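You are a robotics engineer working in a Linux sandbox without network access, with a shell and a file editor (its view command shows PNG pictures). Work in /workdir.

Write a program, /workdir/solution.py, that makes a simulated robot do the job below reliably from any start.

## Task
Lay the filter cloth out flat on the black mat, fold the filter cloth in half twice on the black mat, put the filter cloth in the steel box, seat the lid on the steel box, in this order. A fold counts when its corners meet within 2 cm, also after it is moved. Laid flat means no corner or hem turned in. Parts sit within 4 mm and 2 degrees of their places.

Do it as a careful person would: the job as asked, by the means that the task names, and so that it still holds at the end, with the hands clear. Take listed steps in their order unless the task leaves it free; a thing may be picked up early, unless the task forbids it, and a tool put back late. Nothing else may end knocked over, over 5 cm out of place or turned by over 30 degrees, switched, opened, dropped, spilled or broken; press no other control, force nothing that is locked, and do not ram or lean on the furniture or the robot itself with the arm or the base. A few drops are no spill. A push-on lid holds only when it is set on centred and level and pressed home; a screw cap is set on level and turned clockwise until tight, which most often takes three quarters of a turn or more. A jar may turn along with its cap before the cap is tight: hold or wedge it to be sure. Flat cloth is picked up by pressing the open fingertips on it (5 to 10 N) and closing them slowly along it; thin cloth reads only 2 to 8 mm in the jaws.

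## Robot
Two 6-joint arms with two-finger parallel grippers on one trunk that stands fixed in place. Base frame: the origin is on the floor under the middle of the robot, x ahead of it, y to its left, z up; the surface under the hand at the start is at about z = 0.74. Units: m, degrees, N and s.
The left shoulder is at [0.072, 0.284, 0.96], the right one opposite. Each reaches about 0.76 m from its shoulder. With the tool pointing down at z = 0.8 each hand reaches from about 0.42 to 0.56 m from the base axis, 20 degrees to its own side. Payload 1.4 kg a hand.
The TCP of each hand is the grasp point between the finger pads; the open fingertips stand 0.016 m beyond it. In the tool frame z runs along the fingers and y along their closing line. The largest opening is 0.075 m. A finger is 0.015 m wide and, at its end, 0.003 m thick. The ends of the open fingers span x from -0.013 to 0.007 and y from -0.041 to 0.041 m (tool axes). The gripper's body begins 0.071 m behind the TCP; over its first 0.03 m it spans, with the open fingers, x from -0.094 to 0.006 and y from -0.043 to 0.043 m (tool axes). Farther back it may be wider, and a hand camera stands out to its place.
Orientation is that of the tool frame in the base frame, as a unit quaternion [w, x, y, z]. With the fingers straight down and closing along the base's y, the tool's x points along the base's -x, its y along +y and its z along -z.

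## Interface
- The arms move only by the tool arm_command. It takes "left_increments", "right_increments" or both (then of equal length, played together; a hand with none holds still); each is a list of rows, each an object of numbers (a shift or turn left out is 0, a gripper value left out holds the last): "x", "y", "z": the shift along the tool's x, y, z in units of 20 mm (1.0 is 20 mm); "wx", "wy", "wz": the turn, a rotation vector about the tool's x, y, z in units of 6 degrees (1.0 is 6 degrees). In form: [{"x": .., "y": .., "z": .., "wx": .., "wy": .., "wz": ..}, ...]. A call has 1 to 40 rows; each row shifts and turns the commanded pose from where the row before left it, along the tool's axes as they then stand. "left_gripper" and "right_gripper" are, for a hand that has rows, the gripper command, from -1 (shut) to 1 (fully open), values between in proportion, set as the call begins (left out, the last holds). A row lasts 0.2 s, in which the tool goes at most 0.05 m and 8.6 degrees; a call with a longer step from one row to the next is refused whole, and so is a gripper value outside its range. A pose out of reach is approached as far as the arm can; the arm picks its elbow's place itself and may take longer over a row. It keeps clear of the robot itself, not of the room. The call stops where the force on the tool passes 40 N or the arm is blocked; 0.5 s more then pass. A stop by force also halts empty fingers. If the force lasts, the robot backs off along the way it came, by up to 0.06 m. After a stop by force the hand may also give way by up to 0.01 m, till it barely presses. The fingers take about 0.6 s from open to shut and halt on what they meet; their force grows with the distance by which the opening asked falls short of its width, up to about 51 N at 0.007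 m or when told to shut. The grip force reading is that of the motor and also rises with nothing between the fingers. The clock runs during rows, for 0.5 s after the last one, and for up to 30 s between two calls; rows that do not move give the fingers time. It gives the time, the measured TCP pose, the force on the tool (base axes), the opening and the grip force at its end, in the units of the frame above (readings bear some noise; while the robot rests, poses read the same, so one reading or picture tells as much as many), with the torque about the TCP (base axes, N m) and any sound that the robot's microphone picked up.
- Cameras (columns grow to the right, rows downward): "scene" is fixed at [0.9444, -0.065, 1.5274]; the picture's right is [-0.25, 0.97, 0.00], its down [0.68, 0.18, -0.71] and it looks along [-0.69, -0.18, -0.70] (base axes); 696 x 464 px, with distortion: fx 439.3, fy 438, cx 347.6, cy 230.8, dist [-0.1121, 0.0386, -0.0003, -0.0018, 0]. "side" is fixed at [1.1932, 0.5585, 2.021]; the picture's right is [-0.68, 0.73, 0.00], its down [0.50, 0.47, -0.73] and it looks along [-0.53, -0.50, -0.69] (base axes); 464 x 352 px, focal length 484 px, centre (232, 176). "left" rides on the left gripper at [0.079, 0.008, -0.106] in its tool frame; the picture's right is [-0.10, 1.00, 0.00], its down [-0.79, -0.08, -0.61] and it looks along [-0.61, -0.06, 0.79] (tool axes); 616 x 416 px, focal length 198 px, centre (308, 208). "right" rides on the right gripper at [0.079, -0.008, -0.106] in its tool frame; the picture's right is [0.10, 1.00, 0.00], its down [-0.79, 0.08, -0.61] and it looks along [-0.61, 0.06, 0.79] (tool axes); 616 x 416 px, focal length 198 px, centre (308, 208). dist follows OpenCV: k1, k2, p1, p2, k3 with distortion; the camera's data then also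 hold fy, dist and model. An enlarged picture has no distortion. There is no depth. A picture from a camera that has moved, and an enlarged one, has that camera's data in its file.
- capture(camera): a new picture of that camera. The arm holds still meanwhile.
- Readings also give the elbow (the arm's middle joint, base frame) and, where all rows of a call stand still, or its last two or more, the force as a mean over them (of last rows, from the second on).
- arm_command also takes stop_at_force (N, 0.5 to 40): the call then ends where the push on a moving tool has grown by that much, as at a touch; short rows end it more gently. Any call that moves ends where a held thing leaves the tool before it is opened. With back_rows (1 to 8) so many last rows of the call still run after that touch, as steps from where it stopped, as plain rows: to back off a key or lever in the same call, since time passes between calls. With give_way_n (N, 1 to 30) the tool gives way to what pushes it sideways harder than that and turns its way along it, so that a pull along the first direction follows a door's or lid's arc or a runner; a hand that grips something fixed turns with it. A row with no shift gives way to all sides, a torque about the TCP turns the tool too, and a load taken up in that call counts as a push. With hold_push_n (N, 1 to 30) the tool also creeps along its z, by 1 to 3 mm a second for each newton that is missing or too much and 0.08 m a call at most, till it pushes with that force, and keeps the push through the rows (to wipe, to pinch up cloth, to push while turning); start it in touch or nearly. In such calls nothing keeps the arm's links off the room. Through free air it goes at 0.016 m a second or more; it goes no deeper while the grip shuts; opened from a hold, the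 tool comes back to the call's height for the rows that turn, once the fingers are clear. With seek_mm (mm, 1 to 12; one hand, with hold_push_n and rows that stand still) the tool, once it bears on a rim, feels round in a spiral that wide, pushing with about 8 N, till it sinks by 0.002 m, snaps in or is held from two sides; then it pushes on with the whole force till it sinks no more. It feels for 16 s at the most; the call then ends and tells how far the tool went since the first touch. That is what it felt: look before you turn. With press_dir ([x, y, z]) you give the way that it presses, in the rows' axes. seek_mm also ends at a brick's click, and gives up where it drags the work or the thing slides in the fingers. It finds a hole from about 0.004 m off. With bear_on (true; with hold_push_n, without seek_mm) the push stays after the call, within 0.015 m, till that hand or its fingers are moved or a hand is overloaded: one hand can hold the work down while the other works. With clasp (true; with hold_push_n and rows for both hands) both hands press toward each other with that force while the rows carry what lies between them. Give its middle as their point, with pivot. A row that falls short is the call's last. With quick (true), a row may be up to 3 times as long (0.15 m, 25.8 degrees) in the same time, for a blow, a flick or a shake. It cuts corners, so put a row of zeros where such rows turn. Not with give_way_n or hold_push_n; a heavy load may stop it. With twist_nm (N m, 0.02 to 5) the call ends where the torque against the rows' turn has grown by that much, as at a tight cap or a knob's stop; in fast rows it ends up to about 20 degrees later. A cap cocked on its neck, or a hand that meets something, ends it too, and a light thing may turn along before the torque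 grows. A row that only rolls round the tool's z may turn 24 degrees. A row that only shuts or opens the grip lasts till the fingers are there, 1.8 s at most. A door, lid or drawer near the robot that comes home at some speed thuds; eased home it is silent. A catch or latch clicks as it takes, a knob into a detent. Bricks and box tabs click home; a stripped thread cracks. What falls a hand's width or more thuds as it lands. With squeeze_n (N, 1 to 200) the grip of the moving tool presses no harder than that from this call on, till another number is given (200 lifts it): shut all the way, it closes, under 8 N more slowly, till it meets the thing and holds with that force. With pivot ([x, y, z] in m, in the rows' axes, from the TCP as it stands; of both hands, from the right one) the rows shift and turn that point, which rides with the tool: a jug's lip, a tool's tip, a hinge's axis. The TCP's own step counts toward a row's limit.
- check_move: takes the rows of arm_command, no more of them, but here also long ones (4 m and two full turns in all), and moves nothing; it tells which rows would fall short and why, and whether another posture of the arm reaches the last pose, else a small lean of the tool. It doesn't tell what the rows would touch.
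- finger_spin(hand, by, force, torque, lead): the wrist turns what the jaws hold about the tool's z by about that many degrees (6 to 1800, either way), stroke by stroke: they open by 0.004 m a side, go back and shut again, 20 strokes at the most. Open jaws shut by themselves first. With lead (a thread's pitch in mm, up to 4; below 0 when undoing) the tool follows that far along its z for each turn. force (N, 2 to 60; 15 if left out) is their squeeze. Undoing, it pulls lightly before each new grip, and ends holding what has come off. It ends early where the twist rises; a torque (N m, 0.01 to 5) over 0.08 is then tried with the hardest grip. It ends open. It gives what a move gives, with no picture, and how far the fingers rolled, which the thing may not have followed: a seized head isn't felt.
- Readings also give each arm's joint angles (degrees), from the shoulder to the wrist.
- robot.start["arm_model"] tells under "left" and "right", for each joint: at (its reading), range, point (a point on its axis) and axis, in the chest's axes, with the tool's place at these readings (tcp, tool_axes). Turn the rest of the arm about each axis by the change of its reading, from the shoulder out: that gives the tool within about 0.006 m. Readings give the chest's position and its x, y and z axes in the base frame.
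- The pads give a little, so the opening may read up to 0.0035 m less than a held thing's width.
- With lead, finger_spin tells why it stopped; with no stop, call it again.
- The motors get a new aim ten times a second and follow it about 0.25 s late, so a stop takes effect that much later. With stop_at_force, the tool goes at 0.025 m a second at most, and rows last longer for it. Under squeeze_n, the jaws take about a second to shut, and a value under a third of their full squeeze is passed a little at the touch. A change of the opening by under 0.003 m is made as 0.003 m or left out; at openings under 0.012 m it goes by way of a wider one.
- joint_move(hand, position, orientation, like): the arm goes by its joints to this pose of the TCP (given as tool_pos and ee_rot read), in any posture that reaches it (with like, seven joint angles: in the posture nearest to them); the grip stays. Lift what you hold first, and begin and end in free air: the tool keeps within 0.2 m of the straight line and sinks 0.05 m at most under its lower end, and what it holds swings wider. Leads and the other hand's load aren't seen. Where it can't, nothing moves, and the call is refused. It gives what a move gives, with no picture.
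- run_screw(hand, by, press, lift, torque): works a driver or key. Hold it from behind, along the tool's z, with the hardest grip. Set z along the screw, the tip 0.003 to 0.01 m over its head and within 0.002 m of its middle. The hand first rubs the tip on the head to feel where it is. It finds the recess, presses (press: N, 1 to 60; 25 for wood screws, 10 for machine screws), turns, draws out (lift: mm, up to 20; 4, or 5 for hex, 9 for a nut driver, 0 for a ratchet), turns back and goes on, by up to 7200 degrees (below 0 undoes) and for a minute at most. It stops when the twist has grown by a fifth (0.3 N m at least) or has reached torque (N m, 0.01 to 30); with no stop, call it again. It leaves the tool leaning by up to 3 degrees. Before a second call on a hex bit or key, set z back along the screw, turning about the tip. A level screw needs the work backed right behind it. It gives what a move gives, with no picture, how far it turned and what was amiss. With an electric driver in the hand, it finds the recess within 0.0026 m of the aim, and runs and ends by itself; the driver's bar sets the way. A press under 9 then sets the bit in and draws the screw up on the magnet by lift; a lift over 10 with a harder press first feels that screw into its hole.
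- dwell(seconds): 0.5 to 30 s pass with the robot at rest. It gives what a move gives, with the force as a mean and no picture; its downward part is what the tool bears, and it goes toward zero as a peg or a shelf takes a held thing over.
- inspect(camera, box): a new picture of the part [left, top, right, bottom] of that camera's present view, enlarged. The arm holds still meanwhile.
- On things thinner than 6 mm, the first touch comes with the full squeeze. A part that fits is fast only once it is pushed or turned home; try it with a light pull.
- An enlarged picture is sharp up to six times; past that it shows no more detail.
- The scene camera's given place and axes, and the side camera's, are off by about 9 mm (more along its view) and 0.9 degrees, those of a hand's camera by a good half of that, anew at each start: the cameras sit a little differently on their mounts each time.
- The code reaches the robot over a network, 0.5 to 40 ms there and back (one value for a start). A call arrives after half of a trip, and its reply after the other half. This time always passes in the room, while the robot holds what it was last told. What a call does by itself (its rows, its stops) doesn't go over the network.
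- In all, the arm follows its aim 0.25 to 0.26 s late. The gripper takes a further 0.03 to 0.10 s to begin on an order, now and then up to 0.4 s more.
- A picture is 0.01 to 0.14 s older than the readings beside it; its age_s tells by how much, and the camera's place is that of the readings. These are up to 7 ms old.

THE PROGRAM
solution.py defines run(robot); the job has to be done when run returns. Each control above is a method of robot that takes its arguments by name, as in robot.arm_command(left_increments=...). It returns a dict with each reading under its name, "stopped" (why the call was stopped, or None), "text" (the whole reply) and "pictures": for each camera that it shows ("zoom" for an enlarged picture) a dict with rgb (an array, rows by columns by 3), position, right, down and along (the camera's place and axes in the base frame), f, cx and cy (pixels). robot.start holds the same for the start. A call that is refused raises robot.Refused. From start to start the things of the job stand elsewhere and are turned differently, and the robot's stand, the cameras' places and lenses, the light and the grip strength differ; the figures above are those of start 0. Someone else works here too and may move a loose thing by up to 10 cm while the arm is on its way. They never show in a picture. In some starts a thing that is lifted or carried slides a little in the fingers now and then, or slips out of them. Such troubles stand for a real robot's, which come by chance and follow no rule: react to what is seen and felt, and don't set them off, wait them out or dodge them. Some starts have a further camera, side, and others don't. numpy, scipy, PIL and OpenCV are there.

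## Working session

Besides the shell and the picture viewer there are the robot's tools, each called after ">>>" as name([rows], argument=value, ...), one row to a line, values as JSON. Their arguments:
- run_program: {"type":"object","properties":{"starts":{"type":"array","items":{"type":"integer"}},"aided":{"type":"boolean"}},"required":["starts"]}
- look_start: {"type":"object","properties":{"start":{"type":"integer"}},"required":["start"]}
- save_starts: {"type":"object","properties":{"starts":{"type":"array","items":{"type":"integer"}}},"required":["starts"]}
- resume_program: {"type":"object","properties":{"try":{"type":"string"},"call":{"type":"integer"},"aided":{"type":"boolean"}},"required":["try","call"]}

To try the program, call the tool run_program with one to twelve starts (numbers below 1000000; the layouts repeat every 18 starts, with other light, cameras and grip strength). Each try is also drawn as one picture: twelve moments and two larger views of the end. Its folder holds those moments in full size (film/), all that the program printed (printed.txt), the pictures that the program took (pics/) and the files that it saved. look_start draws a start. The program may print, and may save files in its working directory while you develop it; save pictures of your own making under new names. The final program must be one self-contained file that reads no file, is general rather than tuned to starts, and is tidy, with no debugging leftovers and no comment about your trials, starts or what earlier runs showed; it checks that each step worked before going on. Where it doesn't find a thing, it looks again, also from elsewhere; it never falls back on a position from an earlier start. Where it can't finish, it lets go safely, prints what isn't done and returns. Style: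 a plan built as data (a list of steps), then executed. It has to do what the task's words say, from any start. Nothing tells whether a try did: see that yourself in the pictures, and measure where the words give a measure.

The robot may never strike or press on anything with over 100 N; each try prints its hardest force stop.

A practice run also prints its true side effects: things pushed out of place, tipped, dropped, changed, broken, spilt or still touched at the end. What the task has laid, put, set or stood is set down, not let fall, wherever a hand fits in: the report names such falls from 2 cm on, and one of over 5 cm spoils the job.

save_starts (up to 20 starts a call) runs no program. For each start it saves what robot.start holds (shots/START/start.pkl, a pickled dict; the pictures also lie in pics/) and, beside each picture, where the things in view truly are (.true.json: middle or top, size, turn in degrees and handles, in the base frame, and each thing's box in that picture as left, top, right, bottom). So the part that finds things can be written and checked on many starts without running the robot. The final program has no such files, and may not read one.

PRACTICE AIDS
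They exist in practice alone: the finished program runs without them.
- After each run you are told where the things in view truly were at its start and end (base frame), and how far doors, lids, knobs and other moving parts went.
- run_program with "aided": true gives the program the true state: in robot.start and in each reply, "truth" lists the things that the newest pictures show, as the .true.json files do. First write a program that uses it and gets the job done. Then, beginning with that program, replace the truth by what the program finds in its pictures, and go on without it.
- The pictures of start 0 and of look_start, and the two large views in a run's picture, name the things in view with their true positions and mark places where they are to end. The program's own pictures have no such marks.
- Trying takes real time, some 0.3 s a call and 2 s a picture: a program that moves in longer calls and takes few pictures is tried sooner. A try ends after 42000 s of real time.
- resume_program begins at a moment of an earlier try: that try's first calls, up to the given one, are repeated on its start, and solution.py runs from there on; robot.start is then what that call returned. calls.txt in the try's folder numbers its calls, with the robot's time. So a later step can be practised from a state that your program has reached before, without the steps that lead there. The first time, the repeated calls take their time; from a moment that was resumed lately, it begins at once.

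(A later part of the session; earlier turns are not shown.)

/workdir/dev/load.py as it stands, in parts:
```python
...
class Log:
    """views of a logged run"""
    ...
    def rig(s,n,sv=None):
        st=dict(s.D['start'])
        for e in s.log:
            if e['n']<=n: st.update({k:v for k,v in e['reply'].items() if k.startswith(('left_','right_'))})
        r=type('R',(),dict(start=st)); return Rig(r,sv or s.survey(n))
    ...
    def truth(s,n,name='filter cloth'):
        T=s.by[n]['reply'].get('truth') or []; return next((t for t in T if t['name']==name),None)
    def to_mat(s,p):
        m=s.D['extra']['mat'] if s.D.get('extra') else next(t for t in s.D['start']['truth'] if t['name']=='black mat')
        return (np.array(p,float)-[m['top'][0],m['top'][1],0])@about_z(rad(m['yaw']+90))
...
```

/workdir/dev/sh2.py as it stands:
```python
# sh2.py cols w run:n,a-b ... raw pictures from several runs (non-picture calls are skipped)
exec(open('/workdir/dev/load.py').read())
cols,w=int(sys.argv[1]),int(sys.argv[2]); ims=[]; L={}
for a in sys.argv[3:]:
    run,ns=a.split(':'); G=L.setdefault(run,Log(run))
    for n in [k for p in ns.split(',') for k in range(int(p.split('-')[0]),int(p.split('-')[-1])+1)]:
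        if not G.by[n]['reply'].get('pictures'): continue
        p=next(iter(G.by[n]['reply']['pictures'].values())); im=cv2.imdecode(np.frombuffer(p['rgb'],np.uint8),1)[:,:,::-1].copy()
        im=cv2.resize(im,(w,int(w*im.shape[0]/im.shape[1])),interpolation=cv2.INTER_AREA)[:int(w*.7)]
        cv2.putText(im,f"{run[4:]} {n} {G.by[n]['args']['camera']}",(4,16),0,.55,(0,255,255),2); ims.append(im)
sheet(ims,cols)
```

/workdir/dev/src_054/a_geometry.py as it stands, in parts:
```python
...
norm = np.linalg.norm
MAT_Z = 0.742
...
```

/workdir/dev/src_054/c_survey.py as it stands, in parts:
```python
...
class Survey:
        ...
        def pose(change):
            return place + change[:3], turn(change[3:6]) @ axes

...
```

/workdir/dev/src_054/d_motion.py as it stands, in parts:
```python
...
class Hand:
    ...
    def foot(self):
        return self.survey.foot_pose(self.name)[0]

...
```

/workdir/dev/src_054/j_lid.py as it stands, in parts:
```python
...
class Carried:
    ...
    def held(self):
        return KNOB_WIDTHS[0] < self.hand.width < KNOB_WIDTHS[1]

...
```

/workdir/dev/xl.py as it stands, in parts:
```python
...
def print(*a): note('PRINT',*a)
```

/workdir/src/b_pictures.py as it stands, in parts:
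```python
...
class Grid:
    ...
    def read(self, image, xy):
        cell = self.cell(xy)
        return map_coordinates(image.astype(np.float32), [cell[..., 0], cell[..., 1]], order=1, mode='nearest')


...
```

View /workdir/dev/t.png

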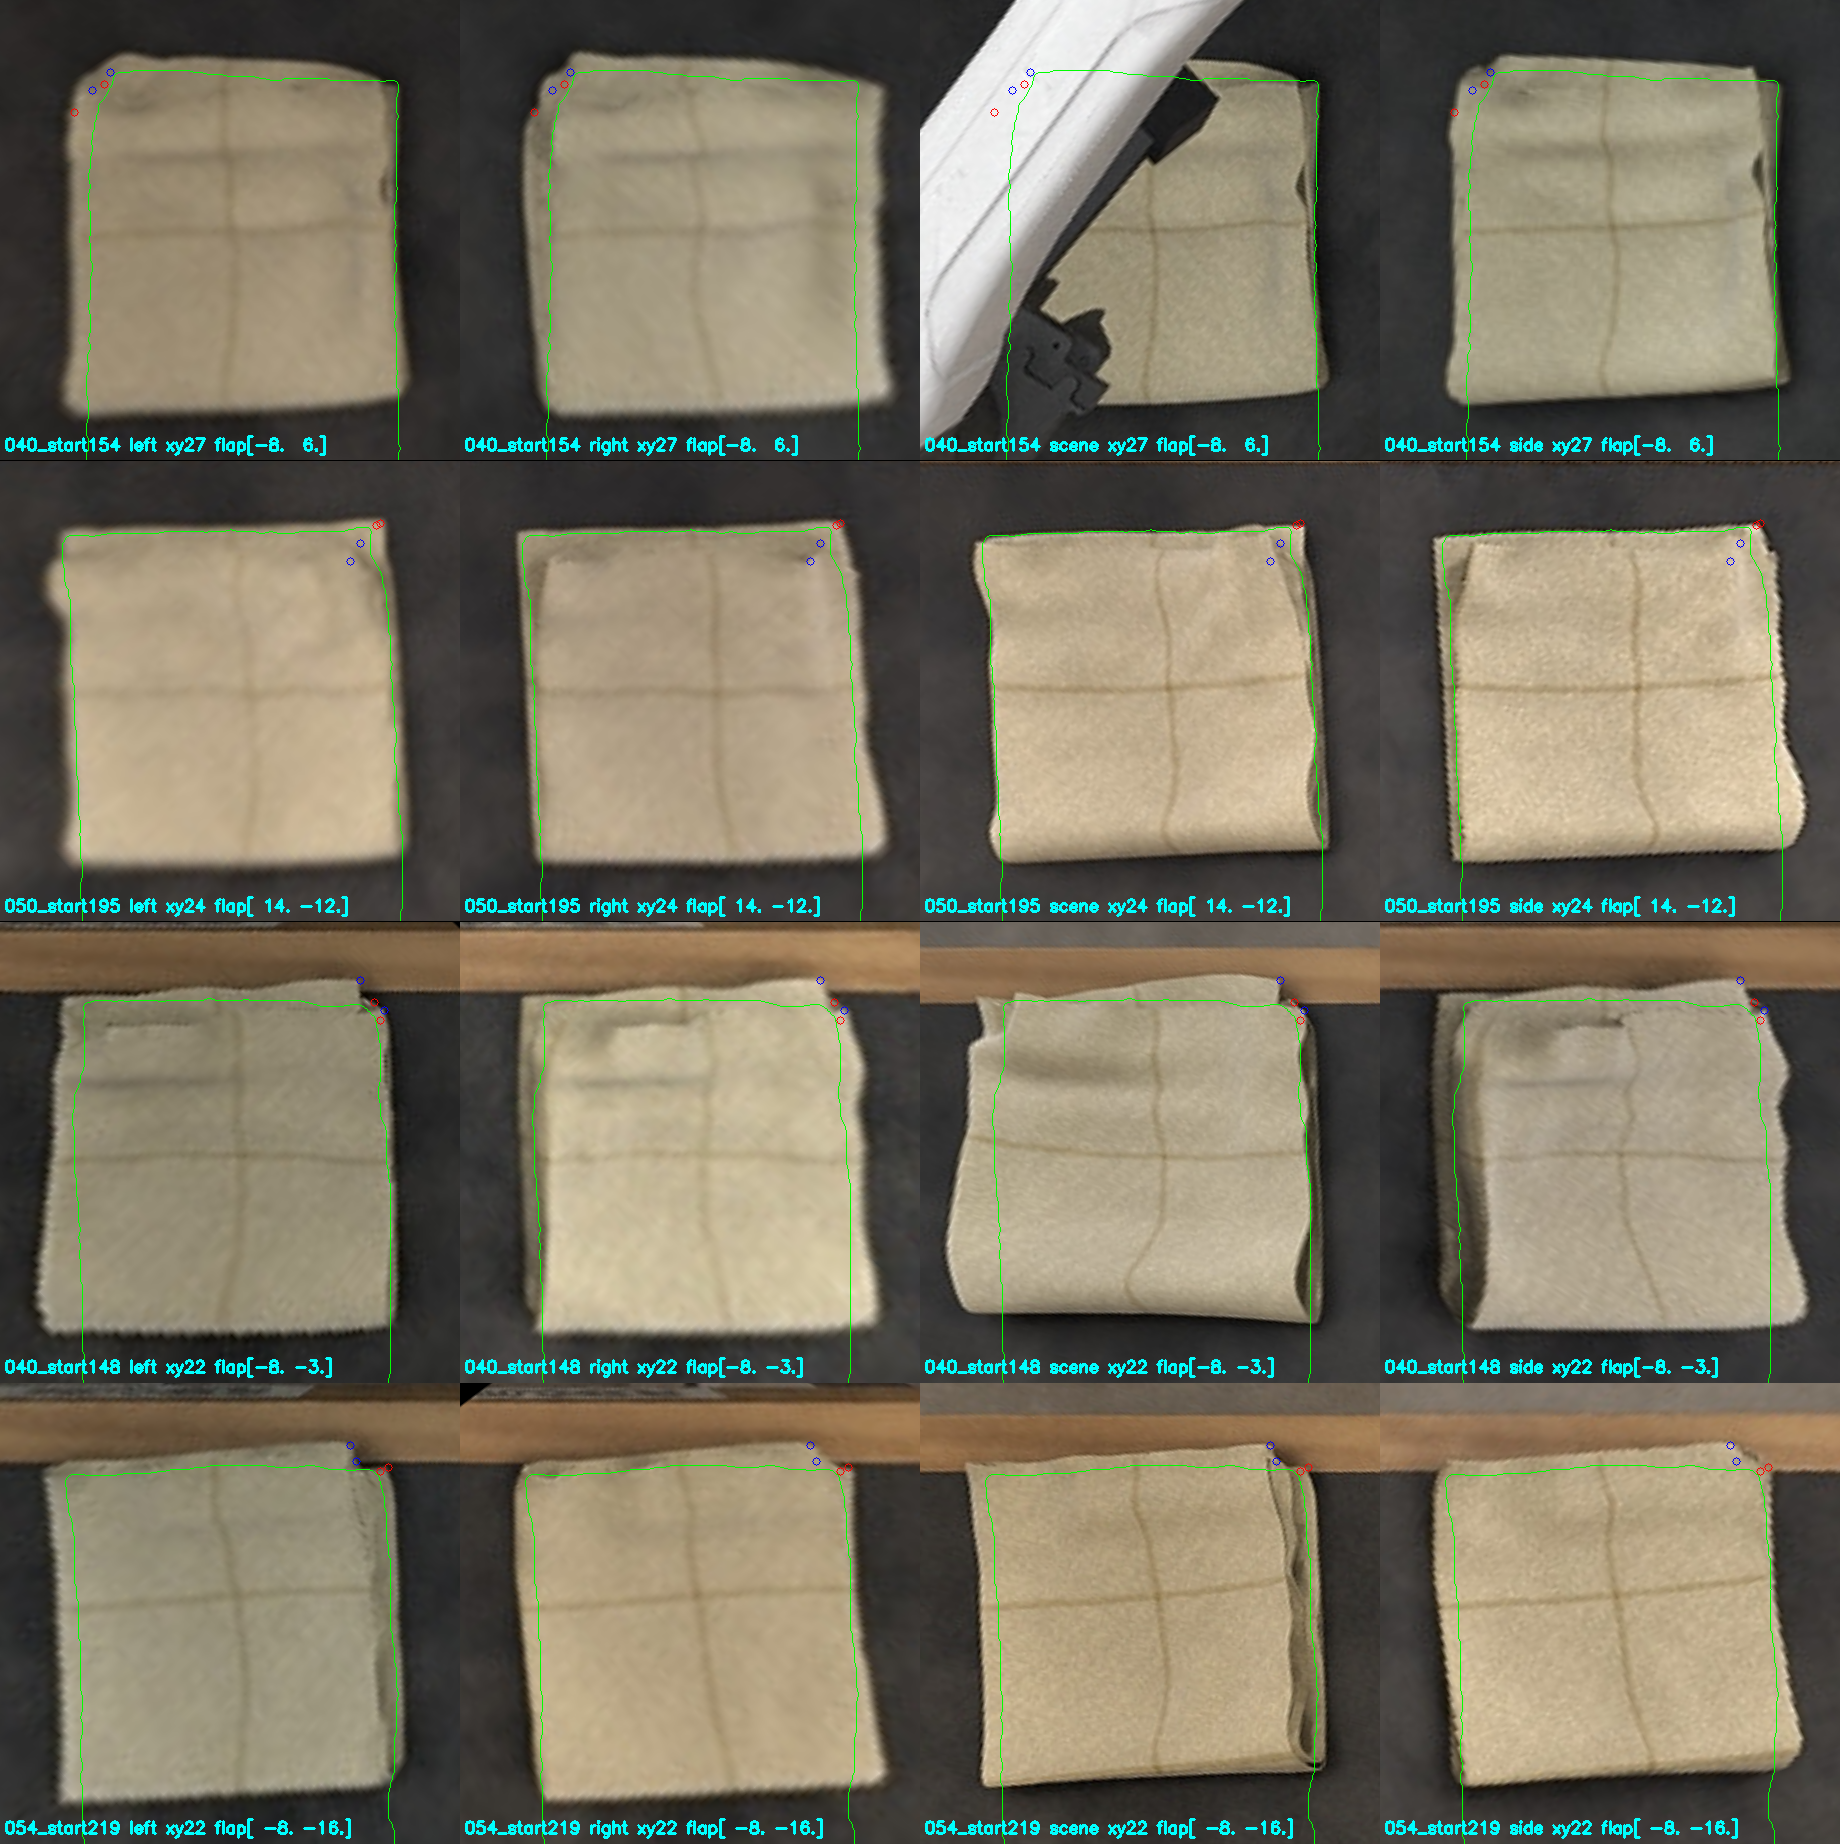

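```bash
cd /workdir; python3 - <<'E'
exec(open('/workdir/dev/load.py').read())
L=Log('054_start222')
for a,b in((236,281),(510,537)):
  for n in range(a,b):
    e=L.by[n]; t=L.truth(n); r=L.rig(n)
    print(n,e['name'],e['args'].get('camera',''),len(e['args'].get('left_increments',[])),len(e['args'].get('right_increments',[])),((r.left.tip-[0,0,MAT_Z])*1e3).round(),((r.right.tip-[0,0,MAT_Z])*1e3).round(), None if t is None or e['name']=='arm_command' else ((L.to_mat(t['own_corners'])-[0,0,MAT_Z])*1e3).round().astype(int).tolist())
E
python3 dev/sh2.py 4 480 054_start222:509,510,525,526,530,533,534,535
```

```text
236 inspect scene 0 0 [-153.  132.  330.] [-196. -155.  331.] [[-120, -47, 2], [198, -50, 17], [205, -58, 1], [-118, -48, 1]]
237 inspect side 0 0 [-153.  132.  330.] [-196. -155.  331.] [[-120, -47, 2], [198, -50, 17], [205, -58, 1], [-118, -48, 1]]
238 arm_command  16 16 [215.  89.  97.] [206. -37.  94.] None
239 capture left 0 0 [215.  89.  97.] [206. -37.  94.] [[-120, -47, 2], [198, -50, 17], [205, -58, 1], [-118, -48, 1]]
240 dwell  0 0 [217.  88.  98.] [206. -37.  94.] [[-120, -47, 2], [198, -50, 17], [205, -58, 1], [-118, -48, 1]]
241 capture left 0 0 [216.  88.  97.] [206. -37.  94.] [[-120, -47, 2], [198, -50, 17], [205, -58, 1], [-118, -48, 1]]
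242 capture right 0 0 [216.  88.  97.] [206. -37.  93.] [[-120, -47, 2], [198, -50, 17], [205, -58, 1], [-118, -48, 1]]
243 arm_command  5 5 [211.  88.  25.] [207. -39.  24.] None
244 arm_command  3 3 [209.  91.   9.] [207. -40.  12.] None
245 arm_command  4 4 [204.  89.  -2.] [201. -38.   2.] None
246 arm_command  4 0 [225.  88.  33.] [201. -38.   2.] None
247 arm_command  3 0 [213.  87.   2.] [201. -38.   2.] None
248 arm_command  3 0 [211.  92.  -2.] [201. -38.   2.] None
249 inspect left 0 0 [211.  92.  -2.] [201. -38.   2.] [[-120, -47, 2], [197, -50, 14], [206, -58, 1], [-118, -48, 1]]
250 inspect right 0 0 [211.  92.  -2.] [201. -38.   2.] [[-120, -47, 2], [197, -50, 14], [206, -58, 1], [-118, -48, 1]]
251 arm_command  2 2 [202.  93.  -7.] [201. -36.   3.] None
252 arm_command  9 9 [203.  82.  -0.] [192. -21.   4.] None
253 inspect left 0 0 [203.  82.  -0.] [192. -21.   4.] [[-115, -48, 3], [191, -33, 17], [185, -35, 2], [-118, -47, 1]]
254 inspect right 0 0 [203.  82.  -0.] [192. -21.   4.] [[-115, -48, 3], [191, -33, 17], [185, -35, 2], [-118, -47, 1]]
255 arm_command  3 3 [210.  79.  44.] [188. -20.  12.] None
256 inspect left 0 0 [210.  79.  44.] [188. -20.  12.] [[-115, -48, 3], [186, -29, 21], [180, -31, 7], [-118, -47, 1]]
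257 inspect right 0 0 [210.  79.  44.] [188. -20.  12.] [[-115, -48, 3], [186, -29, 21], [181, -31, 7], [-118, -47, 1]]
258 arm_command  5 0 [198.  86.   2.] [189. -20.  13.] None
259 arm_command  2 0 [193.  82.   3.] [189. -20.  13.] None
260 arm_command  6 0 [189. 102.  68.] [188. -19.  13.] None
261 arm_command  4 0 [216.  83. 103.] [188. -19.  13.] None
262 capture left 0 0 [215.  83. 102.] [188. -19.  13.] [[-115, -48, 3], [186, -29, 21], [180, -31, 7], [-118, -47, 1]]
263 arm_command  5 0 [208.  83.  25.] [188. -19.  13.] None
264 arm_command  3 0 [210.  82.   9.] [188. -19.  13.] None
265 arm_command  3 0 [204.  85.  -2.] [188. -19.  13.] None
266 inspect left 0 0 [204.  85.  -2.] [188. -19.  13.] [[-115, -48, 3], [185, -29, 22], [180, -31, 8], [-118, -47, 1]]
267 arm_command  2 0 [204.  85.  -1.] [188. -19.  13.] None
268 arm_command  9 0 [200.  77.  -1.] [188. -20.  13.] None
269 inspect left 0 0 [200.  77.  -1.] [188. -20.  13.] [[-112, -47, 3], [185, -29, 22], [180, -31, 8], [-118, -47, 1]]
270 arm_command  3 0 [203.  74.  29.] [188. -20.  13.] None
271 inspect left 0 0 [203.  74.  29.] [188. -20.  13.] [[-112, -47, 3], [185, -29, 22], [180, -31, 8], [-118, -47, 1]]
272 arm_command  10 10 [164.  79.  71.] [154. -25.  70.] None
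273 capture right 0 0 [164.  79.  71.] [154. -25.  70.] [[-91, -33, 3], [149, -35, 78], [151, -35, 62], [-97, -32, 1]]
274 arm_command  20 20 [-106.   91.   15.] [-111.  -28.   19.] None
275 arm_command  2 2 [-99.  92.  19.] [-113.  -31.   16.] None
276 arm_command  2 2 [-103.   91.   16.] [-113.  -33.   17.] None
277 inspect scene 0 0 [-103.   91.   16.] [-113.  -33.   17.] [[-95, -33, 3], [-115, -42, 26], [-104, -41, 16], [-97, -32, 1]]
278 inspect side 0 0 [-103.   91.   16.] [-113.  -33.   17.] [[-95, -33, 3], [-115, -42, 26], [-104, -41, 16], [-97, -32, 1]]
279 capture left 0 0 [-103.   91.   16.] [-113.  -33.   17.] [[-95, -33, 3], [-115, -42, 26], [-104, -41, 16], [-97, -32, 1]]
280 capture right 0 0 [-103.   91.   16.] [-113.  -33.   17.] [[-95, -33, 3], [-115, -42, 26], [-104, -41, 16], [-97, -32, 1]]
510 inspect scene 0 0 [-153.  133.  329.] [-198. -154.  330.] [[205, -58, 6], [-118, -48, 1], [-118, -46, 13], [198, -50, 12]]
511 inspect side 0 0 [-153.  133.  329.] [-198. -154.  330.] [[205, -58, 6], [-118, -48, 1], [-118, -46, 13], [198, -50, 12]]
512 arm_command  16 16 [213.  84.  91.] [200. -40.  90.] None
513 capture left 0 0 [213.  84.  91.] [200. -40.  90.] [[205, -58, 6], [-118, -48, 1], [-118, -46, 13], [198, -50, 12]]
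514 dwell  0 0 [216.  82.  96.] [201. -39.  91.] [[205, -58, 6], [-118, -48, 1], [-118, -46, 13], [198, -50, 12]]
515 capture left 0 0 [216.  82.  96.] [201. -39.  91.] [[205, -58, 6], [-118, -48, 1], [-118, -46, 13], [198, -50, 12]]
516 capture right 0 0 [216.  82.  96.] [201. -39.  91.] [[205, -58, 6], [-118, -48, 1], [-118, -46, 13], [198, -50, 12]]
517 arm_command  5 5 [205.  84.  16.] [198. -43.  22.] None
518 arm_command  3 3 [219.  84.  16.] [198. -39.   4.] None
519 arm_command  6 6 [209.  87.  -3.] [202. -42.   2.] None
520 inspect left 0 0 [209.  87.  -3.] [202. -42.   2.] [[205, -58, 6], [-118, -48, 1], [-118, -46, 13], [198, -50, 12]]
521 inspect right 0 0 [209.  87.  -3.] [202. -42.   2.] [[205, -58, 6], [-118, -48, 1], [-118, -46, 13], [198, -50, 12]]
522 arm_command  2 2 [207.  86.  -2.] [201. -39.   3.] None
523 arm_command  9 9 [201.  74.  -2.] [193. -26.   3.] None
524 inspect left 0 0 [201.  74.  -2.] [193. -26.   3.] [[188, -38, 5], [-118, -48, 1], [-111, -51, 13], [194, -36, 19]]
525 inspect right 0 0 [201.  74.  -2.] [193. -26.   3.] [[188, -38, 5], [-118, -48, 1], [-111, -51, 13], [194, -36, 19]]
526 arm_command  3 3 [209.  69.  38.] [194. -23.  18.] None
527 inspect left 0 0 [209.  69.  38.] [194. -23.  18.] [[187, -33, 16], [-118, -48, 1], [-111, -51, 13], [193, -31, 30]]
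528 inspect right 0 0 [209.  69.  38.] [194. -23.  18.] [[187, -33, 16], [-118, -48, 1], [-111, -51, 13], [193, -31, 30]]
529 arm_command  11 11 [157.  72.  67.] [155. -25.  74.] None
530 capture right 0 0 [157.  72.  67.] [155. -25.  74.] [[152, -34, 69], [-65, -20, 1], [-56, -23, 13], [151, -34, 84]]
531 arm_command  19 19 [-104.   80.   14.] [-114.  -29.   12.] None
532 arm_command  0 2 [-102.   80.   14.] [-109.  -28.   16.] None
533 inspect scene 0 0 [-102.   80.   14.] [-109.  -28.   16.] [[-104, -34, 17], [-65, -21, 1], [-59, -28, 3], [-116, -34, 26]]
534 inspect side 0 0 [-102.   80.   14.] [-109.  -28.   16.] [[-104, -34, 17], [-65, -21, 1], [-59, -28, 3], [-116, -34, 26]]
535 capture left 0 0 [-102.   80.   14.] [-109.  -28.   16.] [[-104, -34, 17], [-65, -21, 1], [-59, -28, 3], [-116, -34, 26]]
536 capture right 0 0 [-102.   80.   14.] [-109.  -28.   16.] [[-104, -34, 17], [-65, -21, 1], [-59, -28, 3], [-116, -34, 26]]
```

View /workdir/dev/t.png

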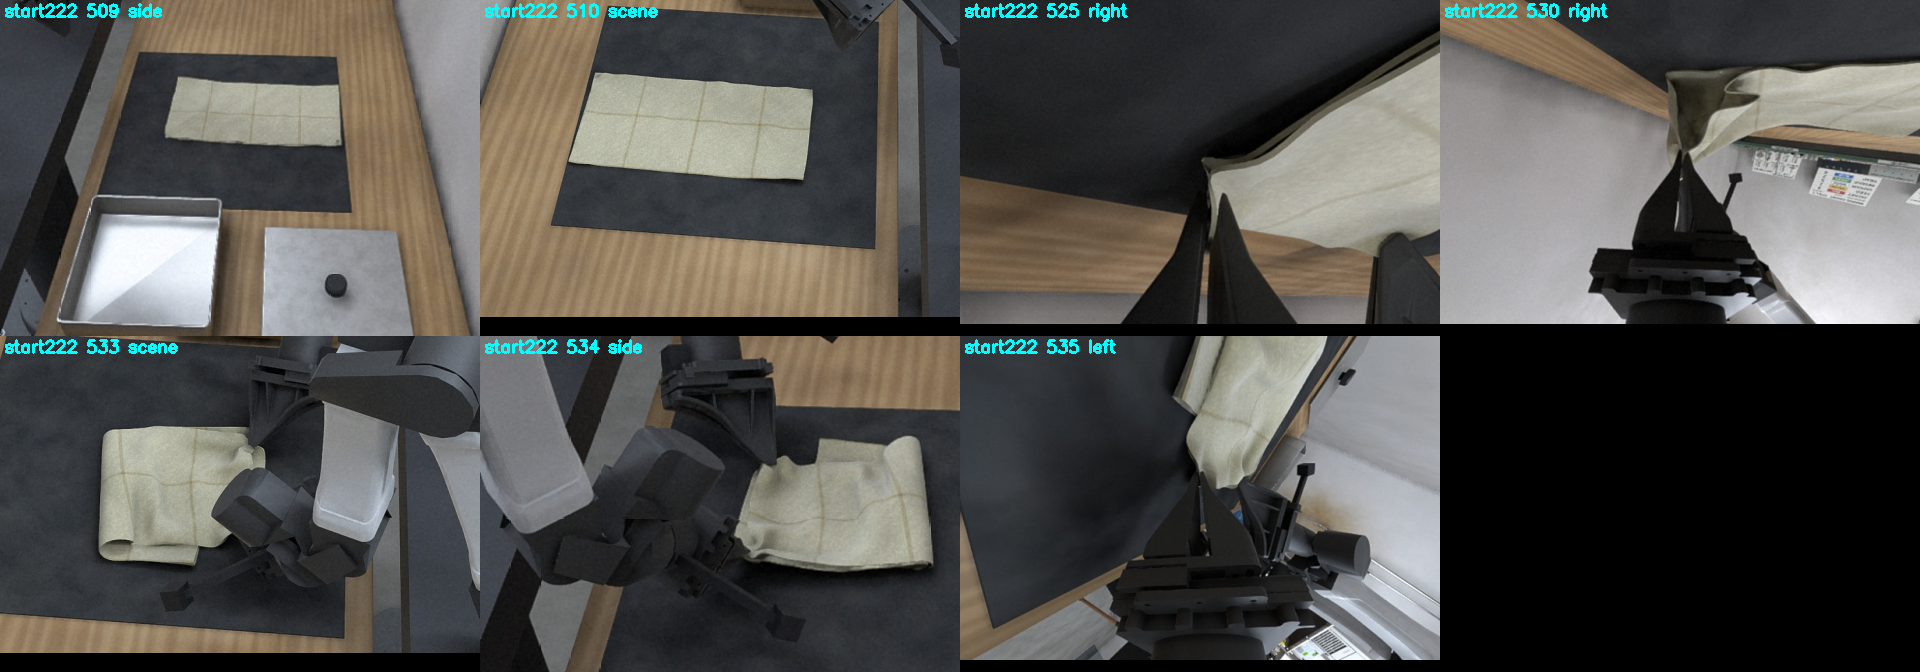

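```bash
cd /workdir; cat > dev/an144.py <<'E'
exec(open('/workdir/dev/load.py').read())
import os
rows=[]
for run in sorted(glob.glob('/workdir/runs/05[0-4]_*')):
    run=run.split('/')[-1]
    if not os.path.exists(f'/workdir/runs/{run}/log.pkl'): continue
    lines=open(f'/workdir/runs/{run}/notes.txt').read().split('\n'); L=None; tag=''
    for i,l in enumerate(lines):
        if '####' in l: tag=l.split('#### ')[1]
        m=re.match(r'\[(\d+) .*held (\w+) ([lr]) .*\| w(\d+) z(\S+)',l)
        if not m: continue
        L=L or Log(run); n=int(m[1]); r=L.rig(n); h=r.left if m[3]=='l' else r.right
        t,A=h.pose()
        rows.append((run,n,m[2],m[3],'again' in tag,float(m[5]),*np.degrees(h.q),np.degrees(np.arccos(-A[2,2])),norm(t[:2]-h.foot[:2])))
pickle.dump(rows,open('/workdir/dev/held.pkl','wb'))
rows=[r for r in rows if r[4]]
for r in sorted(rows,key=lambda r:-r[5])[:40]: print(*r[:4],r[5],np.round(r[6:13]).astype(int),round(r[13],3))
print()
for r in sorted(rows,key=lambda r:-r[5])[40::5]: print(*r[:4],r[5],np.round(r[6:13]).astype(int),round(r[13],3))
E
python3 dev/an144.py; sed -n 60,150p src/a_geometry.py
```

```text
050_start196 527 Scoop r 50.0 [17 74 31 42 23 18 38] 0.622
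053_start204 285 Scoop r 45.0 [22 73 37 29 26 12 44] 0.641
054_start222 256 Scoop l 44.0 [-14  71  34  44 -23 -25  33] 0.592
054_start222 527 Scoop l 38.0 [-15  72  33  44 -23 -24  33] 0.595
053_start201 276 Scoop r 33.0 [17 76 32 42 25 20 38] 0.622
053_start202 310 Scoop r 33.0 [19 73 39 33 25 14 40] 0.632
053_start204 331 Scoop r 32.0 [24 80 26 32 22 13 44] 0.658
054_start222 271 Scoop l 29.0 [-13  72  36  43 -27 -24  35] 0.588
054_start211 206 Scoop r 25.0 [20 72 38 44 21 18 30] 0.591
054_start217 283 Scoop l 23.0 [-21  74  35  42 -19 -18  34] 0.605
053_start199 350 Scoop r 21.0 [17 72 41 40 26 17 33] 0.599
054_start215 187 Scoop l 21.0 [-15  70  42  45 -22 -25  30] 0.574
050_start181 464 Scoop r 20.0 [16 71 43 35 28 16 38] 0.611
050_start181 478 Scoop r 20.0 [16 75 34 43 30 16 36] 0.602
053_start204 348 Scoop r 19.0 [22 77 34 29 27 12 44] 0.642
050_start181 463 Scoop l 18.0 [-20  72  41  36 -20 -17  35] 0.608
050_start185 569 Scoop r 18.0 [18 75 36 44 24 23 38] 0.617
053_start206 402 Scoop l 18.0 [-14  74  37  50 -25 -22  32] 0.588
054_start222 528 Scoop r 18.0 [24 74 39 29 19 10 39] 0.634
050_start188 274 Scoop r 17.0 [22 76 35 40 21 16 37] 0.626
053_start200 622 Scoop l 17.0 [-18  76  36  36 -27 -15  39] 0.627
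053_start203 230 Scoop l 17.0 [-18  76  33  48 -22 -24  31] 0.594
053_start207 461 Scoop r 17.0 [22 75 39 29 24 15 43] 0.645
054_start213 189 Scoop l 17.0 [-20  72  40  38 -21 -18  33] 0.6
054_start215 188 Scoop r 17.0 [23 73 43 30 21 12 39] 0.629
050_start189 209 Scoop r 16.0 [23 76 37 31 22 14 41] 0.642
054_start212 258 Scoop r 16.0 [17 72 42 38 25 22 35] 0.601
054_start218 303 Scoop l 16.0 [-17  74  39  35 -26 -15  39] 0.624
050_start196 227 Scoop l 15.0 [-19  77  34  38 -23 -14  39] 0.631
053_start208 584 Scoop r 15.0 [23 75 40 38 22 12 39] 0.628
050_start191 474 Scoop l 14.0 [-17  78  32  43 -26 -18  37] 0.619
050_start195 262 Scoop r 14.0 [19 73 40 39 22 17 35] 0.603
053_start199 349 Scoop l 14.0 [-21  72  43  35 -20 -17  35] 0.606
053_start202 309 Scoop l 14.0 [-18  70  45  31 -24 -19  37] 0.607
053_start210 434 Scoop r 14.0 [20 72 41 38 24 18 35] 0.605
054_start212 257 Scoop l 14.0 [-21  70  45  36 -20 -17  33] 0.596
050_start182 311 Scoop l 13.0 [-18  74  40  33 -25 -13  39] 0.627
050_start183 527 Scoop r 13.0 [17 74 39 37 25 20 37] 0.612
053_start200 623 Scoop r 13.0 [16 74 40 36 24 19 39] 0.619
053_start203 231 Scoop r 13.0 [21 74 40 42 20 17 35] 0.61

053_start204 271 Scoop r 13.0 [24 74 43 22 21 11 43] 0.642
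050_start189 208 Scoop l 12.0 [-13  72  43  38 -26 -28  35] 0.594
054_start218 304 Scoop r 12.0 [17 74 39 37 24 19 38] 0.618
050_start185 262 Scoop l 11.0 [-20  71  44  39 -21 -20  33] 0.597
054_start220 203 Scoop r 11.0 [16 72 44 33 27 18 39] 0.613
053_start201 275 Scoop l 10.0 [-19  72  44  31 -24 -14  38] 0.618
054_start218 321 Scoop l 10.0 [-17  77  36  37 -29 -13  40] 0.62
050_start192 377 Scoop l 9.0 [-20  71  45  37 -22 -19  33] 0.593
053_start207 460 Scoop l 8.0 [-14  73  41  41 -24 -27  33] 0.59
def direction(angle):
    return np.array([np.cos(angle), np.sin(angle)])


def left_of(vector):
    return np.stack([-vector[..., 1], vector[..., 0]], -1)


def wrap(angle, period=2 * np.pi):
    return (angle + period / 2) % period - period / 2


def at(xy, height=0.0):
    """The point at this height over the mat's surface."""
    return np.array([xy[0], xy[1], MAT_Z + height])


class Square:
    """A square block: its middle, the heading of one side, half its side, and the height and slope of its top."""

    def __init__(self, middle, yaw, half, height=0.0, slope=(0.0, 0.0)):
        self.middle, self.yaw, self.half, self.height = np.array(middle[:2]), wrap(yaw, np.pi / 2), half, height
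        self.slope = np.array(slope)

    def top(self, xy):
        """The points of its top's plane over these places."""
        return np.concatenate([xy, MAT_Z + self.height + (xy - self.middle) @ self.slope[:, None]], -1)

    def local(self, points):
        return (np.asarray(points)[..., :2] - self.middle) @ about_z(self.yaw)[:2, :2]

    def corners(self):
        return self.middle + self.half * np.array([[1, 1], [-1, 1], [-1, -1], [1, -1]]) @ about_z(-self.yaw)[:2, :2]

    def outside(self, points):
        """How far the points lie outside the square, seen from above; negative inside."""
        beyond = np.abs(self.local(points)) - self.half
        return norm(np.maximum(beyond, 0), axis=-1) + np.minimum(beyond.max(-1), 0)

    def gaps(self, balls):
        """How far each ball (x, y, z, radius) is from the walls."""
        return np.hypot(self.outside(balls), np.maximum(balls[:, 2] - MAT_Z - self.height, 0)) - balls[:, 3]


# ---------------------------------------------------------------- arm kinematics

SHOULDER_OFFSET, UPPER_ARM, FOREARM, FOREARM_BEND, WRIST_LINK = 0.02, 0.264, 0.25224, rad(13.76), 0.074
WRIST_TO_TCP = np.array([0.044, 0, 0.1663])
TCP_TO_TIP = np.array([-0.001, 0, 0.0185])
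FINGERS_DOWN = np.diag([-1., 1, -1])
JOINT_LOW = rad([-140, -80, 26, -84, -80, -113])
JOINT_HIGH = rad([140, 112, 168, 84, 80, 113])


def chain(q):
    """Elbow, wrist pitch joint, wrist centre, TCP and tool axes, from the arm's foot."""
    swing = about_z(q[0])
    elbow = np.array([SHOULDER_OFFSET + UPPER_ARM * np.sin(q[1]), 0, UPPER_ARM * np.cos(q[1])])
    slope = q[1] + q[2] - FOREARM_BEND
    joint = elbow + FOREARM * np.array([np.sin(slope), 0, np.cos(slope)])
    pitch = swing @ turn([0, q[1] + q[2] + q[3] - np.pi, 0])
    axes = pitch @ turn([q[4], 0, 0]) @ about_z(q[5]) @ FINGERS_DOWN
    wrist = swing @ joint - WRIST_LINK * pitch[:, 2]
    return swing @ elbow, swing @ joint, wrist, wrist + axes @ WRIST_TO_TCP, axes


def solve_chain(tcp, axes):
    """Joint angles for a TCP pose; the elbow angle goes negative where it is too far."""
    wrist = tcp - axes @ WRIST_TO_TCP
    swing = heading(wrist)
    local = about_z(-swing) @ axes @ FINGERS_DOWN
    pitch = np.arctan2(local[0, 2], local[2, 2])
    side = -np.arcsin(np.clip(local[1, 2], -1, 1))
    roll = np.arctan2(local[1, 0], local[1, 1])
    out = np.hypot(*wrist[:2]) + WRIST_LINK * np.sin(pitch) - SHOULDER_OFFSET
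    high = wrist[2] + WRIST_LINK * np.cos(pitch)
    cosine = (out ** 2 + high ** 2 - UPPER_ARM ** 2 - FOREARM ** 2) / (2 * UPPER_ARM * FOREARM)
    bend = np.arccos(np.clip(cosine, -1, 1))
    lift = np.arctan2(out, high) - np.arctan2(FOREARM * np.sin(bend), UPPER_ARM + FOREARM * np.cos(bend))
    elbow = bend + FOREARM_BEND - max(cosine - 1, 0)
    return np.array([swing, lift, elbow, pitch + np.pi - lift - elbow, side, roll])


def stiction(q):
    """How far each joint trails its aim; the shoulder's friction grows with its load."""
    return rad([0.44, max(0.85 + 0.9 * np.sin(q[1]), 0.6), 1.1, 1.25, 1.05, 0.95])


def joint_room(q):
    """The smallest distance of any joint from the end of its working range."""
    return min((q - JOINT_LOW).min(), (JOINT_HIGH - q).min())
```

```bash
cd /workdir; python3 - <<'E'
exec(open('/workdir/dev/load.py').read())
for run,k,ns in(('054_start222',0,list(range(238,277))+list(range(512,533))),('050_start196',1,range(515,532))):
  L=Log(run)
  for n in ns:
    e=L.by[n]; r=L.rig(n); h=r.hands[k]
    if e['name'] not in('arm_command','dwell','joint_move'): continue
    print(n,e['name'][:5],len(e['args'].get(h.name+'_increments',[])),e['reply']['time_s'],'aim',np.degrees(e['aims'][k]).round(1),'q-aim',np.degrees(h.q-e['aims'][k]).round(1),'tip',((h.tip-[0,0,MAT_Z])*1e3).round(),e['reply'][h.name+'_wrist_force'],e['reply']['stopped'])
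E
```

```text
238 arm_c 16 270.1 aim [-35.9 -15.8  90.7  75.3   1.7   0.5] q-aim [ 21.6  78.9 -52.3 -30.2 -19.8 -26.5] tip [215.  89.  97.] [-12.3, 2.4, -1.9] None
240 dwell 0 271.6 aim [-14.   64.7  37.9  44.5 -19.4 -26.8] q-aim [-0.3 -1.1 -0.6  1.   1.3  0.6] tip [217.  88.  98.] [-0.6, 0.4, 2.3] None
243 arm_c 5 274.1 aim [-14.   64.7  37.9  44.5 -19.4 -26.8] q-aim [-0.6  4.9  3.  -5.3  1.8  0.5] tip [211.  88.  25.] [2.7, 0.0, 1.2] None
244 arm_c 3 275.3 aim [-14.9  71.1  41.5  38.3 -16.6 -26.9] q-aim [ 0.6 -0.5  0.8 -0.8 -1.   0.4] tip [209.  91.   9.] [-5.5, 1.2, 1.4] None
245 arm_c 4 276.6 aim [-14.   72.   43.1  35.8 -16.7 -26.9] q-aim [-0.7 -0.4 -0.5  1.4 -0.7  0.7] tip [204.  89.  -2.] [8.3, -1.0, 10.1] None
246 arm_c 4 278.0 aim [-14.9  74.4  44.7  37.9 -16.1 -25.3] q-aim [  0.7  -1.6 -11.5   4.1  -1.6  -1.4] tip [225.  88.  33.] [-12.6, 1.9, 0.8] None
247 arm_c 3 279.1 aim [-13.9  74.9  33.   43.3 -18.8 -27.3] q-aim [-0.7  0.5  1.1 -1.7  1.1  1.3] tip [213.  87.   2.] [9.4, -0.9, 5.5] None
248 arm_c 3 280.3 aim [-14.8  75.8  36.6  38.9 -18.8 -25.4] q-aim [ 0.6 -0.9 -0.8  2.   1.4 -1. ] tip [211.  92.  -2.] [8.1, -4.1, 10.3] None
251 arm_c 2 281.3 aim [-13.9  77.5  38.5  41.  -16.1 -27.3] q-aim [-0.3 -4.8  2.7 -2.4 -1.9  1.2] tip [202.  93.  -7.] [9.1, -1.8, 7.6] None
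252 arm_c 9 284.2 aim [-14.1  73.4  45.   37.5 -19.2 -25.5] q-aim [ 0.5  1.2 -8.1  3.2 -3.5  1.8] tip [203.  82.  -0.] [9.5, -0.6, 7.7] None
255 arm_c 3 285.4 aim [-14.4  76.2  39.9  42.3 -24.  -22.8] q-aim [ 0.7 -5.1 -5.4  2.   1.1 -2.2] tip [210.  79.  44.] [-10.0, 1.7, -0.2] None
258 arm_c 5 287.1 aim [-14.1  71.7  33.9  45.2 -24.  -25.8] q-aim [ 1.1  1.6  5.2 -4.5  0.1  0.6] tip [198.  86.   2.] [9.8, -1.9, 5.0] None
259 arm_c 2 288.2 aim [-12.8  73.4  41.4  39.3 -24.2 -26.1] q-aim [-0.2 -0.6 -1.4  1.7 -1.4  1. ] tip [193.  82.   3.] [-4.5, 0.8, 3.3] None
260 arm_c 6 289.9 aim [-12.8  73.4  41.4  39.3 -24.2 -26.1] q-aim [ 1.7 -8.2 -1.1  9.4 -2.  -1.1] tip [189. 102.  68.] [4.5, -1.4, -1.4] None
261 arm_c 4 291.7 aim [-10.7  62.6  41.1  49.4 -27.3 -28.1] q-aim [-3.7  0.1 -2.9 -4.7  8.2  2.5] tip [216.  83. 103.] [0.4, 0.4, -3.4] None
263 arm_c 5 293.6 aim [-14.5  60.6  37.9  43.6 -18.  -25. ] q-aim [ 0.1  7.1  7.1 -7.7 -1.4  0. ] tip [208.  83.  25.] [3.2, 0.1, 1.9] None
264 arm_c 3 294.8 aim [-14.5  69.   46.3  34.4 -20.8 -24.4] q-aim [ 0.2  0.2 -0.5 -1.1  0.7 -1.4] tip [210.  82.   9.] [3.8, -1.4, 0.5] None
265 arm_c 3 295.9 aim [-14.4  69.9  47.8  31.6 -21.1 -26.3] q-aim [ 0.1 -0.2 -0.9  1.4  1.4  0.9] tip [204.  85.  -2.] [4.0, -0.6, 5.8] None
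267 arm_c 2 296.9 aim [-14.5  72.4  49.1  34.3 -18.  -24.4] q-aim [ 0.3 -3.8  0.  -3.  -2.  -0.9] tip [204.  85.  -1.] [5.7, -1.4, 7.5] None
268 arm_c 9 299.8 aim [-14.3  70.2  51.8  32.7 -21.  -24.2] q-aim [  1.5   4.  -13.1   6.1  -5.7   1.8] tip [200.  77.  -1.] [4.7, 0.1, 4.5] None
270 arm_c 3 301.0 aim [-13.7  76.6  39.8  42.  -28.1 -21.5] q-aim [ 0.7 -4.4 -3.7  0.6  1.  -2.1] tip [203.  74.  29.] [0.8, -0.1, -1.5] None
272 arm_c 10 304.4 aim [-13.2  72.1  33.7  44.8 -28.3 -24.6] q-aim [  2.6 -30.8  64.6 -55.1 -10.2 -10.8] tip [164.  79.  71.] [6.7, -0.8, -2.7] None
274 arm_c 20 309.2 aim [-10.8  38.9  99.7 -11.9 -37.3 -34.8] q-aim [ -9.3 -18.7  65.8 -32.1  -1.6 -76.1] tip [-106.   91.   15.] [0.9, 0.9, 3.6] None
275 arm_c 2 310.2 aim [ -20.    21.2  166.2  -44.8  -37.1 -111.9] q-aim [ 0.5 -1.8 -1.3  1.6 -1.7  0.5] tip [-99.  92.  19.] [-1.1, -1.5, -2.9] None
276 arm_c 2 311.1 aim [ -19.2   18.9  164.   -42.3  -36.5 -112. ] q-aim [-0.9  1.2  1.3 -1.8 -2.2  1.5] tip [-103.   91.   16.] [1.0, -0.4, 3.1] None
512 arm_c 16 591.5 aim [-36.  -16.1  91.   75.3   1.6   0.4] q-aim [ 21.3  79.7 -52.8 -30.4 -19.6 -25.7] tip [213.  84.  91.] [-11.4, 2.9, -2.0] None
514 dwell 0 593.0 aim [-14.3  64.5  37.9  44.3 -19.3 -26.3] q-aim [-0.4 -0.9 -0.5  0.5  1.1  0.9] tip [216.  82.  96.] [-11.7, 2.0, -0.5] None
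517 arm_c 5 595.4 aim [-14.3  64.5  37.9  44.3 -19.3 -26.3] q-aim [-0.7  6.7  1.2 -3.6  1.7  0.5] tip [205.  84.  16.] [-8.5, 2.7, 1.5] None
518 arm_c 3 596.6 aim [-15.2  71.5  40.6  38.5 -16.4 -26.7] q-aim [ 0.5  0.2 -1.8 -0.9 -1.   0.7] tip [219.  84.  16.] [7.7, -3.0, -0.7] None
519 arm_c 6 598.4 aim [-14.4  69.1  42.7  35.  -16.2 -26.8] q-aim [-0.3  4.2 -3.6  3.5 -1.   1.3] tip [209.  87.  -3.] [8.3, -2.1, 8.3] None
522 arm_c 2 599.4 aim [-14.4  74.7  43.9  38.4 -15.9 -24.9] q-aim [-0.3 -2.  -3.7 -0.5 -1.7 -0.5] tip [207.  86.  -2.] [9.3, -2.1, 7.0] None
523 arm_c 9 602.3 aim [-14.6  72.7  46.   37.1 -18.9 -24.8] q-aim [  0.5   2.5 -10.2   4.   -4.4   1.6] tip [201.  74.  -2.] [-5.3, 2.2, 5.2] None
526 arm_c 3 603.5 aim [-14.8  76.4  39.1  42.8 -23.8 -22.3] q-aim [ 0.2 -4.2 -5.9  1.3  1.1 -1.7] tip [209.  69.  38.] [-7.0, 1.7, -0.8] None
529 arm_c 11 607.0 aim [-14.8  71.3  34.5  44.5 -21.5 -24.9] q-aim [  3.1 -29.6  61.9 -50.4 -15.9  -9.7] tip [157.  72.  67.] [7.1, -1.3, -3.3] None
531 arm_c 19 611.7 aim [-11.6  38.8  98.7  -7.8 -35.6 -34.6] q-aim [-11.9 -18.5  65.3 -35.7  -0.8 -74.1] tip [-104.   80.   14.] [1.1, 0.9, 4.1] None
532 arm_c 0 612.6 aim [ -23.7   21.1  165.   -44.6  -34.7 -109.7] q-aim [ 0.2 -0.8 -1.   0.8 -1.4  1. ] tip [-102.   80.   14.] [1.6, 0.5, 3.2] None
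516 arm_c 5 586.5 aim [16.4 66.2 37.9 41.5 20.1 21.5] q-aim [ 0.6  6.7  0.9 -2.9 -2.  -0.2] tip [103. -11.  15.] [-7.3, -2.0, 0.7] None
517 arm_c 3 587.7 aim [17.4 73.2 40.3 36.1 17.1 22.2] q-aim [-0.4 -0.1  0.4 -1.1  1.  -1.6] tip [107.  -9.   8.] [9.4, 2.4, 0.1] None
518 arm_c 3 588.9 aim [17.5 71.  42.  33.2 17.2 20. ] q-aim [-0.4  2.5 -0.9  1.3  0.6  0.9] tip [106. -10.   2.] [3.5, 1.3, 8.5] None
521 arm_c 2 589.8 aim [17.5 76.7 43.  36.6 16.5 21.9] q-aim [-0.4 -3.2 -1.8 -2.2  1.6 -1.2] tip [105.  -9.   2.] [2.4, -1.3, 7.6] None
522 arm_c 9 592.6 aim [17.8 75.7 43.1 36.1 19.5 19.8] q-aim [-0.9 -0.4 -5.2  0.9  4.  -2.3] tip [96.  6.  3.] [8.6, -0.2, 8.6] None
525 arm_c 3 593.8 aim [17.9 77.9 39.3 39.7 24.4 16.8] q-aim [-0.7 -4.2 -8.1  2.8 -1.3  0.8] tip [108.  12.  50.] [-9.9, -2.5, -0.7] None
528 arm_c 10 596.8 aim [17.5 72.7 34.8 41.4 22.1 18.9] q-aim [ -2.7 -26.9  59.6 -52.3  12.9   9.8] tip [60.  2. 67.] [7.4, 2.4, -3.1] None
530 arm_c 19 601.3 aim [ 15.3  43.4  95.7 -12.9  33.5  28.5] q-aim [ 14.7 -16.   60.6 -31.8   1.4  72.2] tip [-197.    5.   14.] [1.0, -0.3, 3.0] None
531 arm_c 2 602.3 aim [ 29.8  28.5 156.6 -44.8  33.1 102.7] q-aim [-0.2 -1.4 -1.6  1.   0.7 -0.7] tip [-186.    5.   18.] [-1.0, 0.9, -4.9] None
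```

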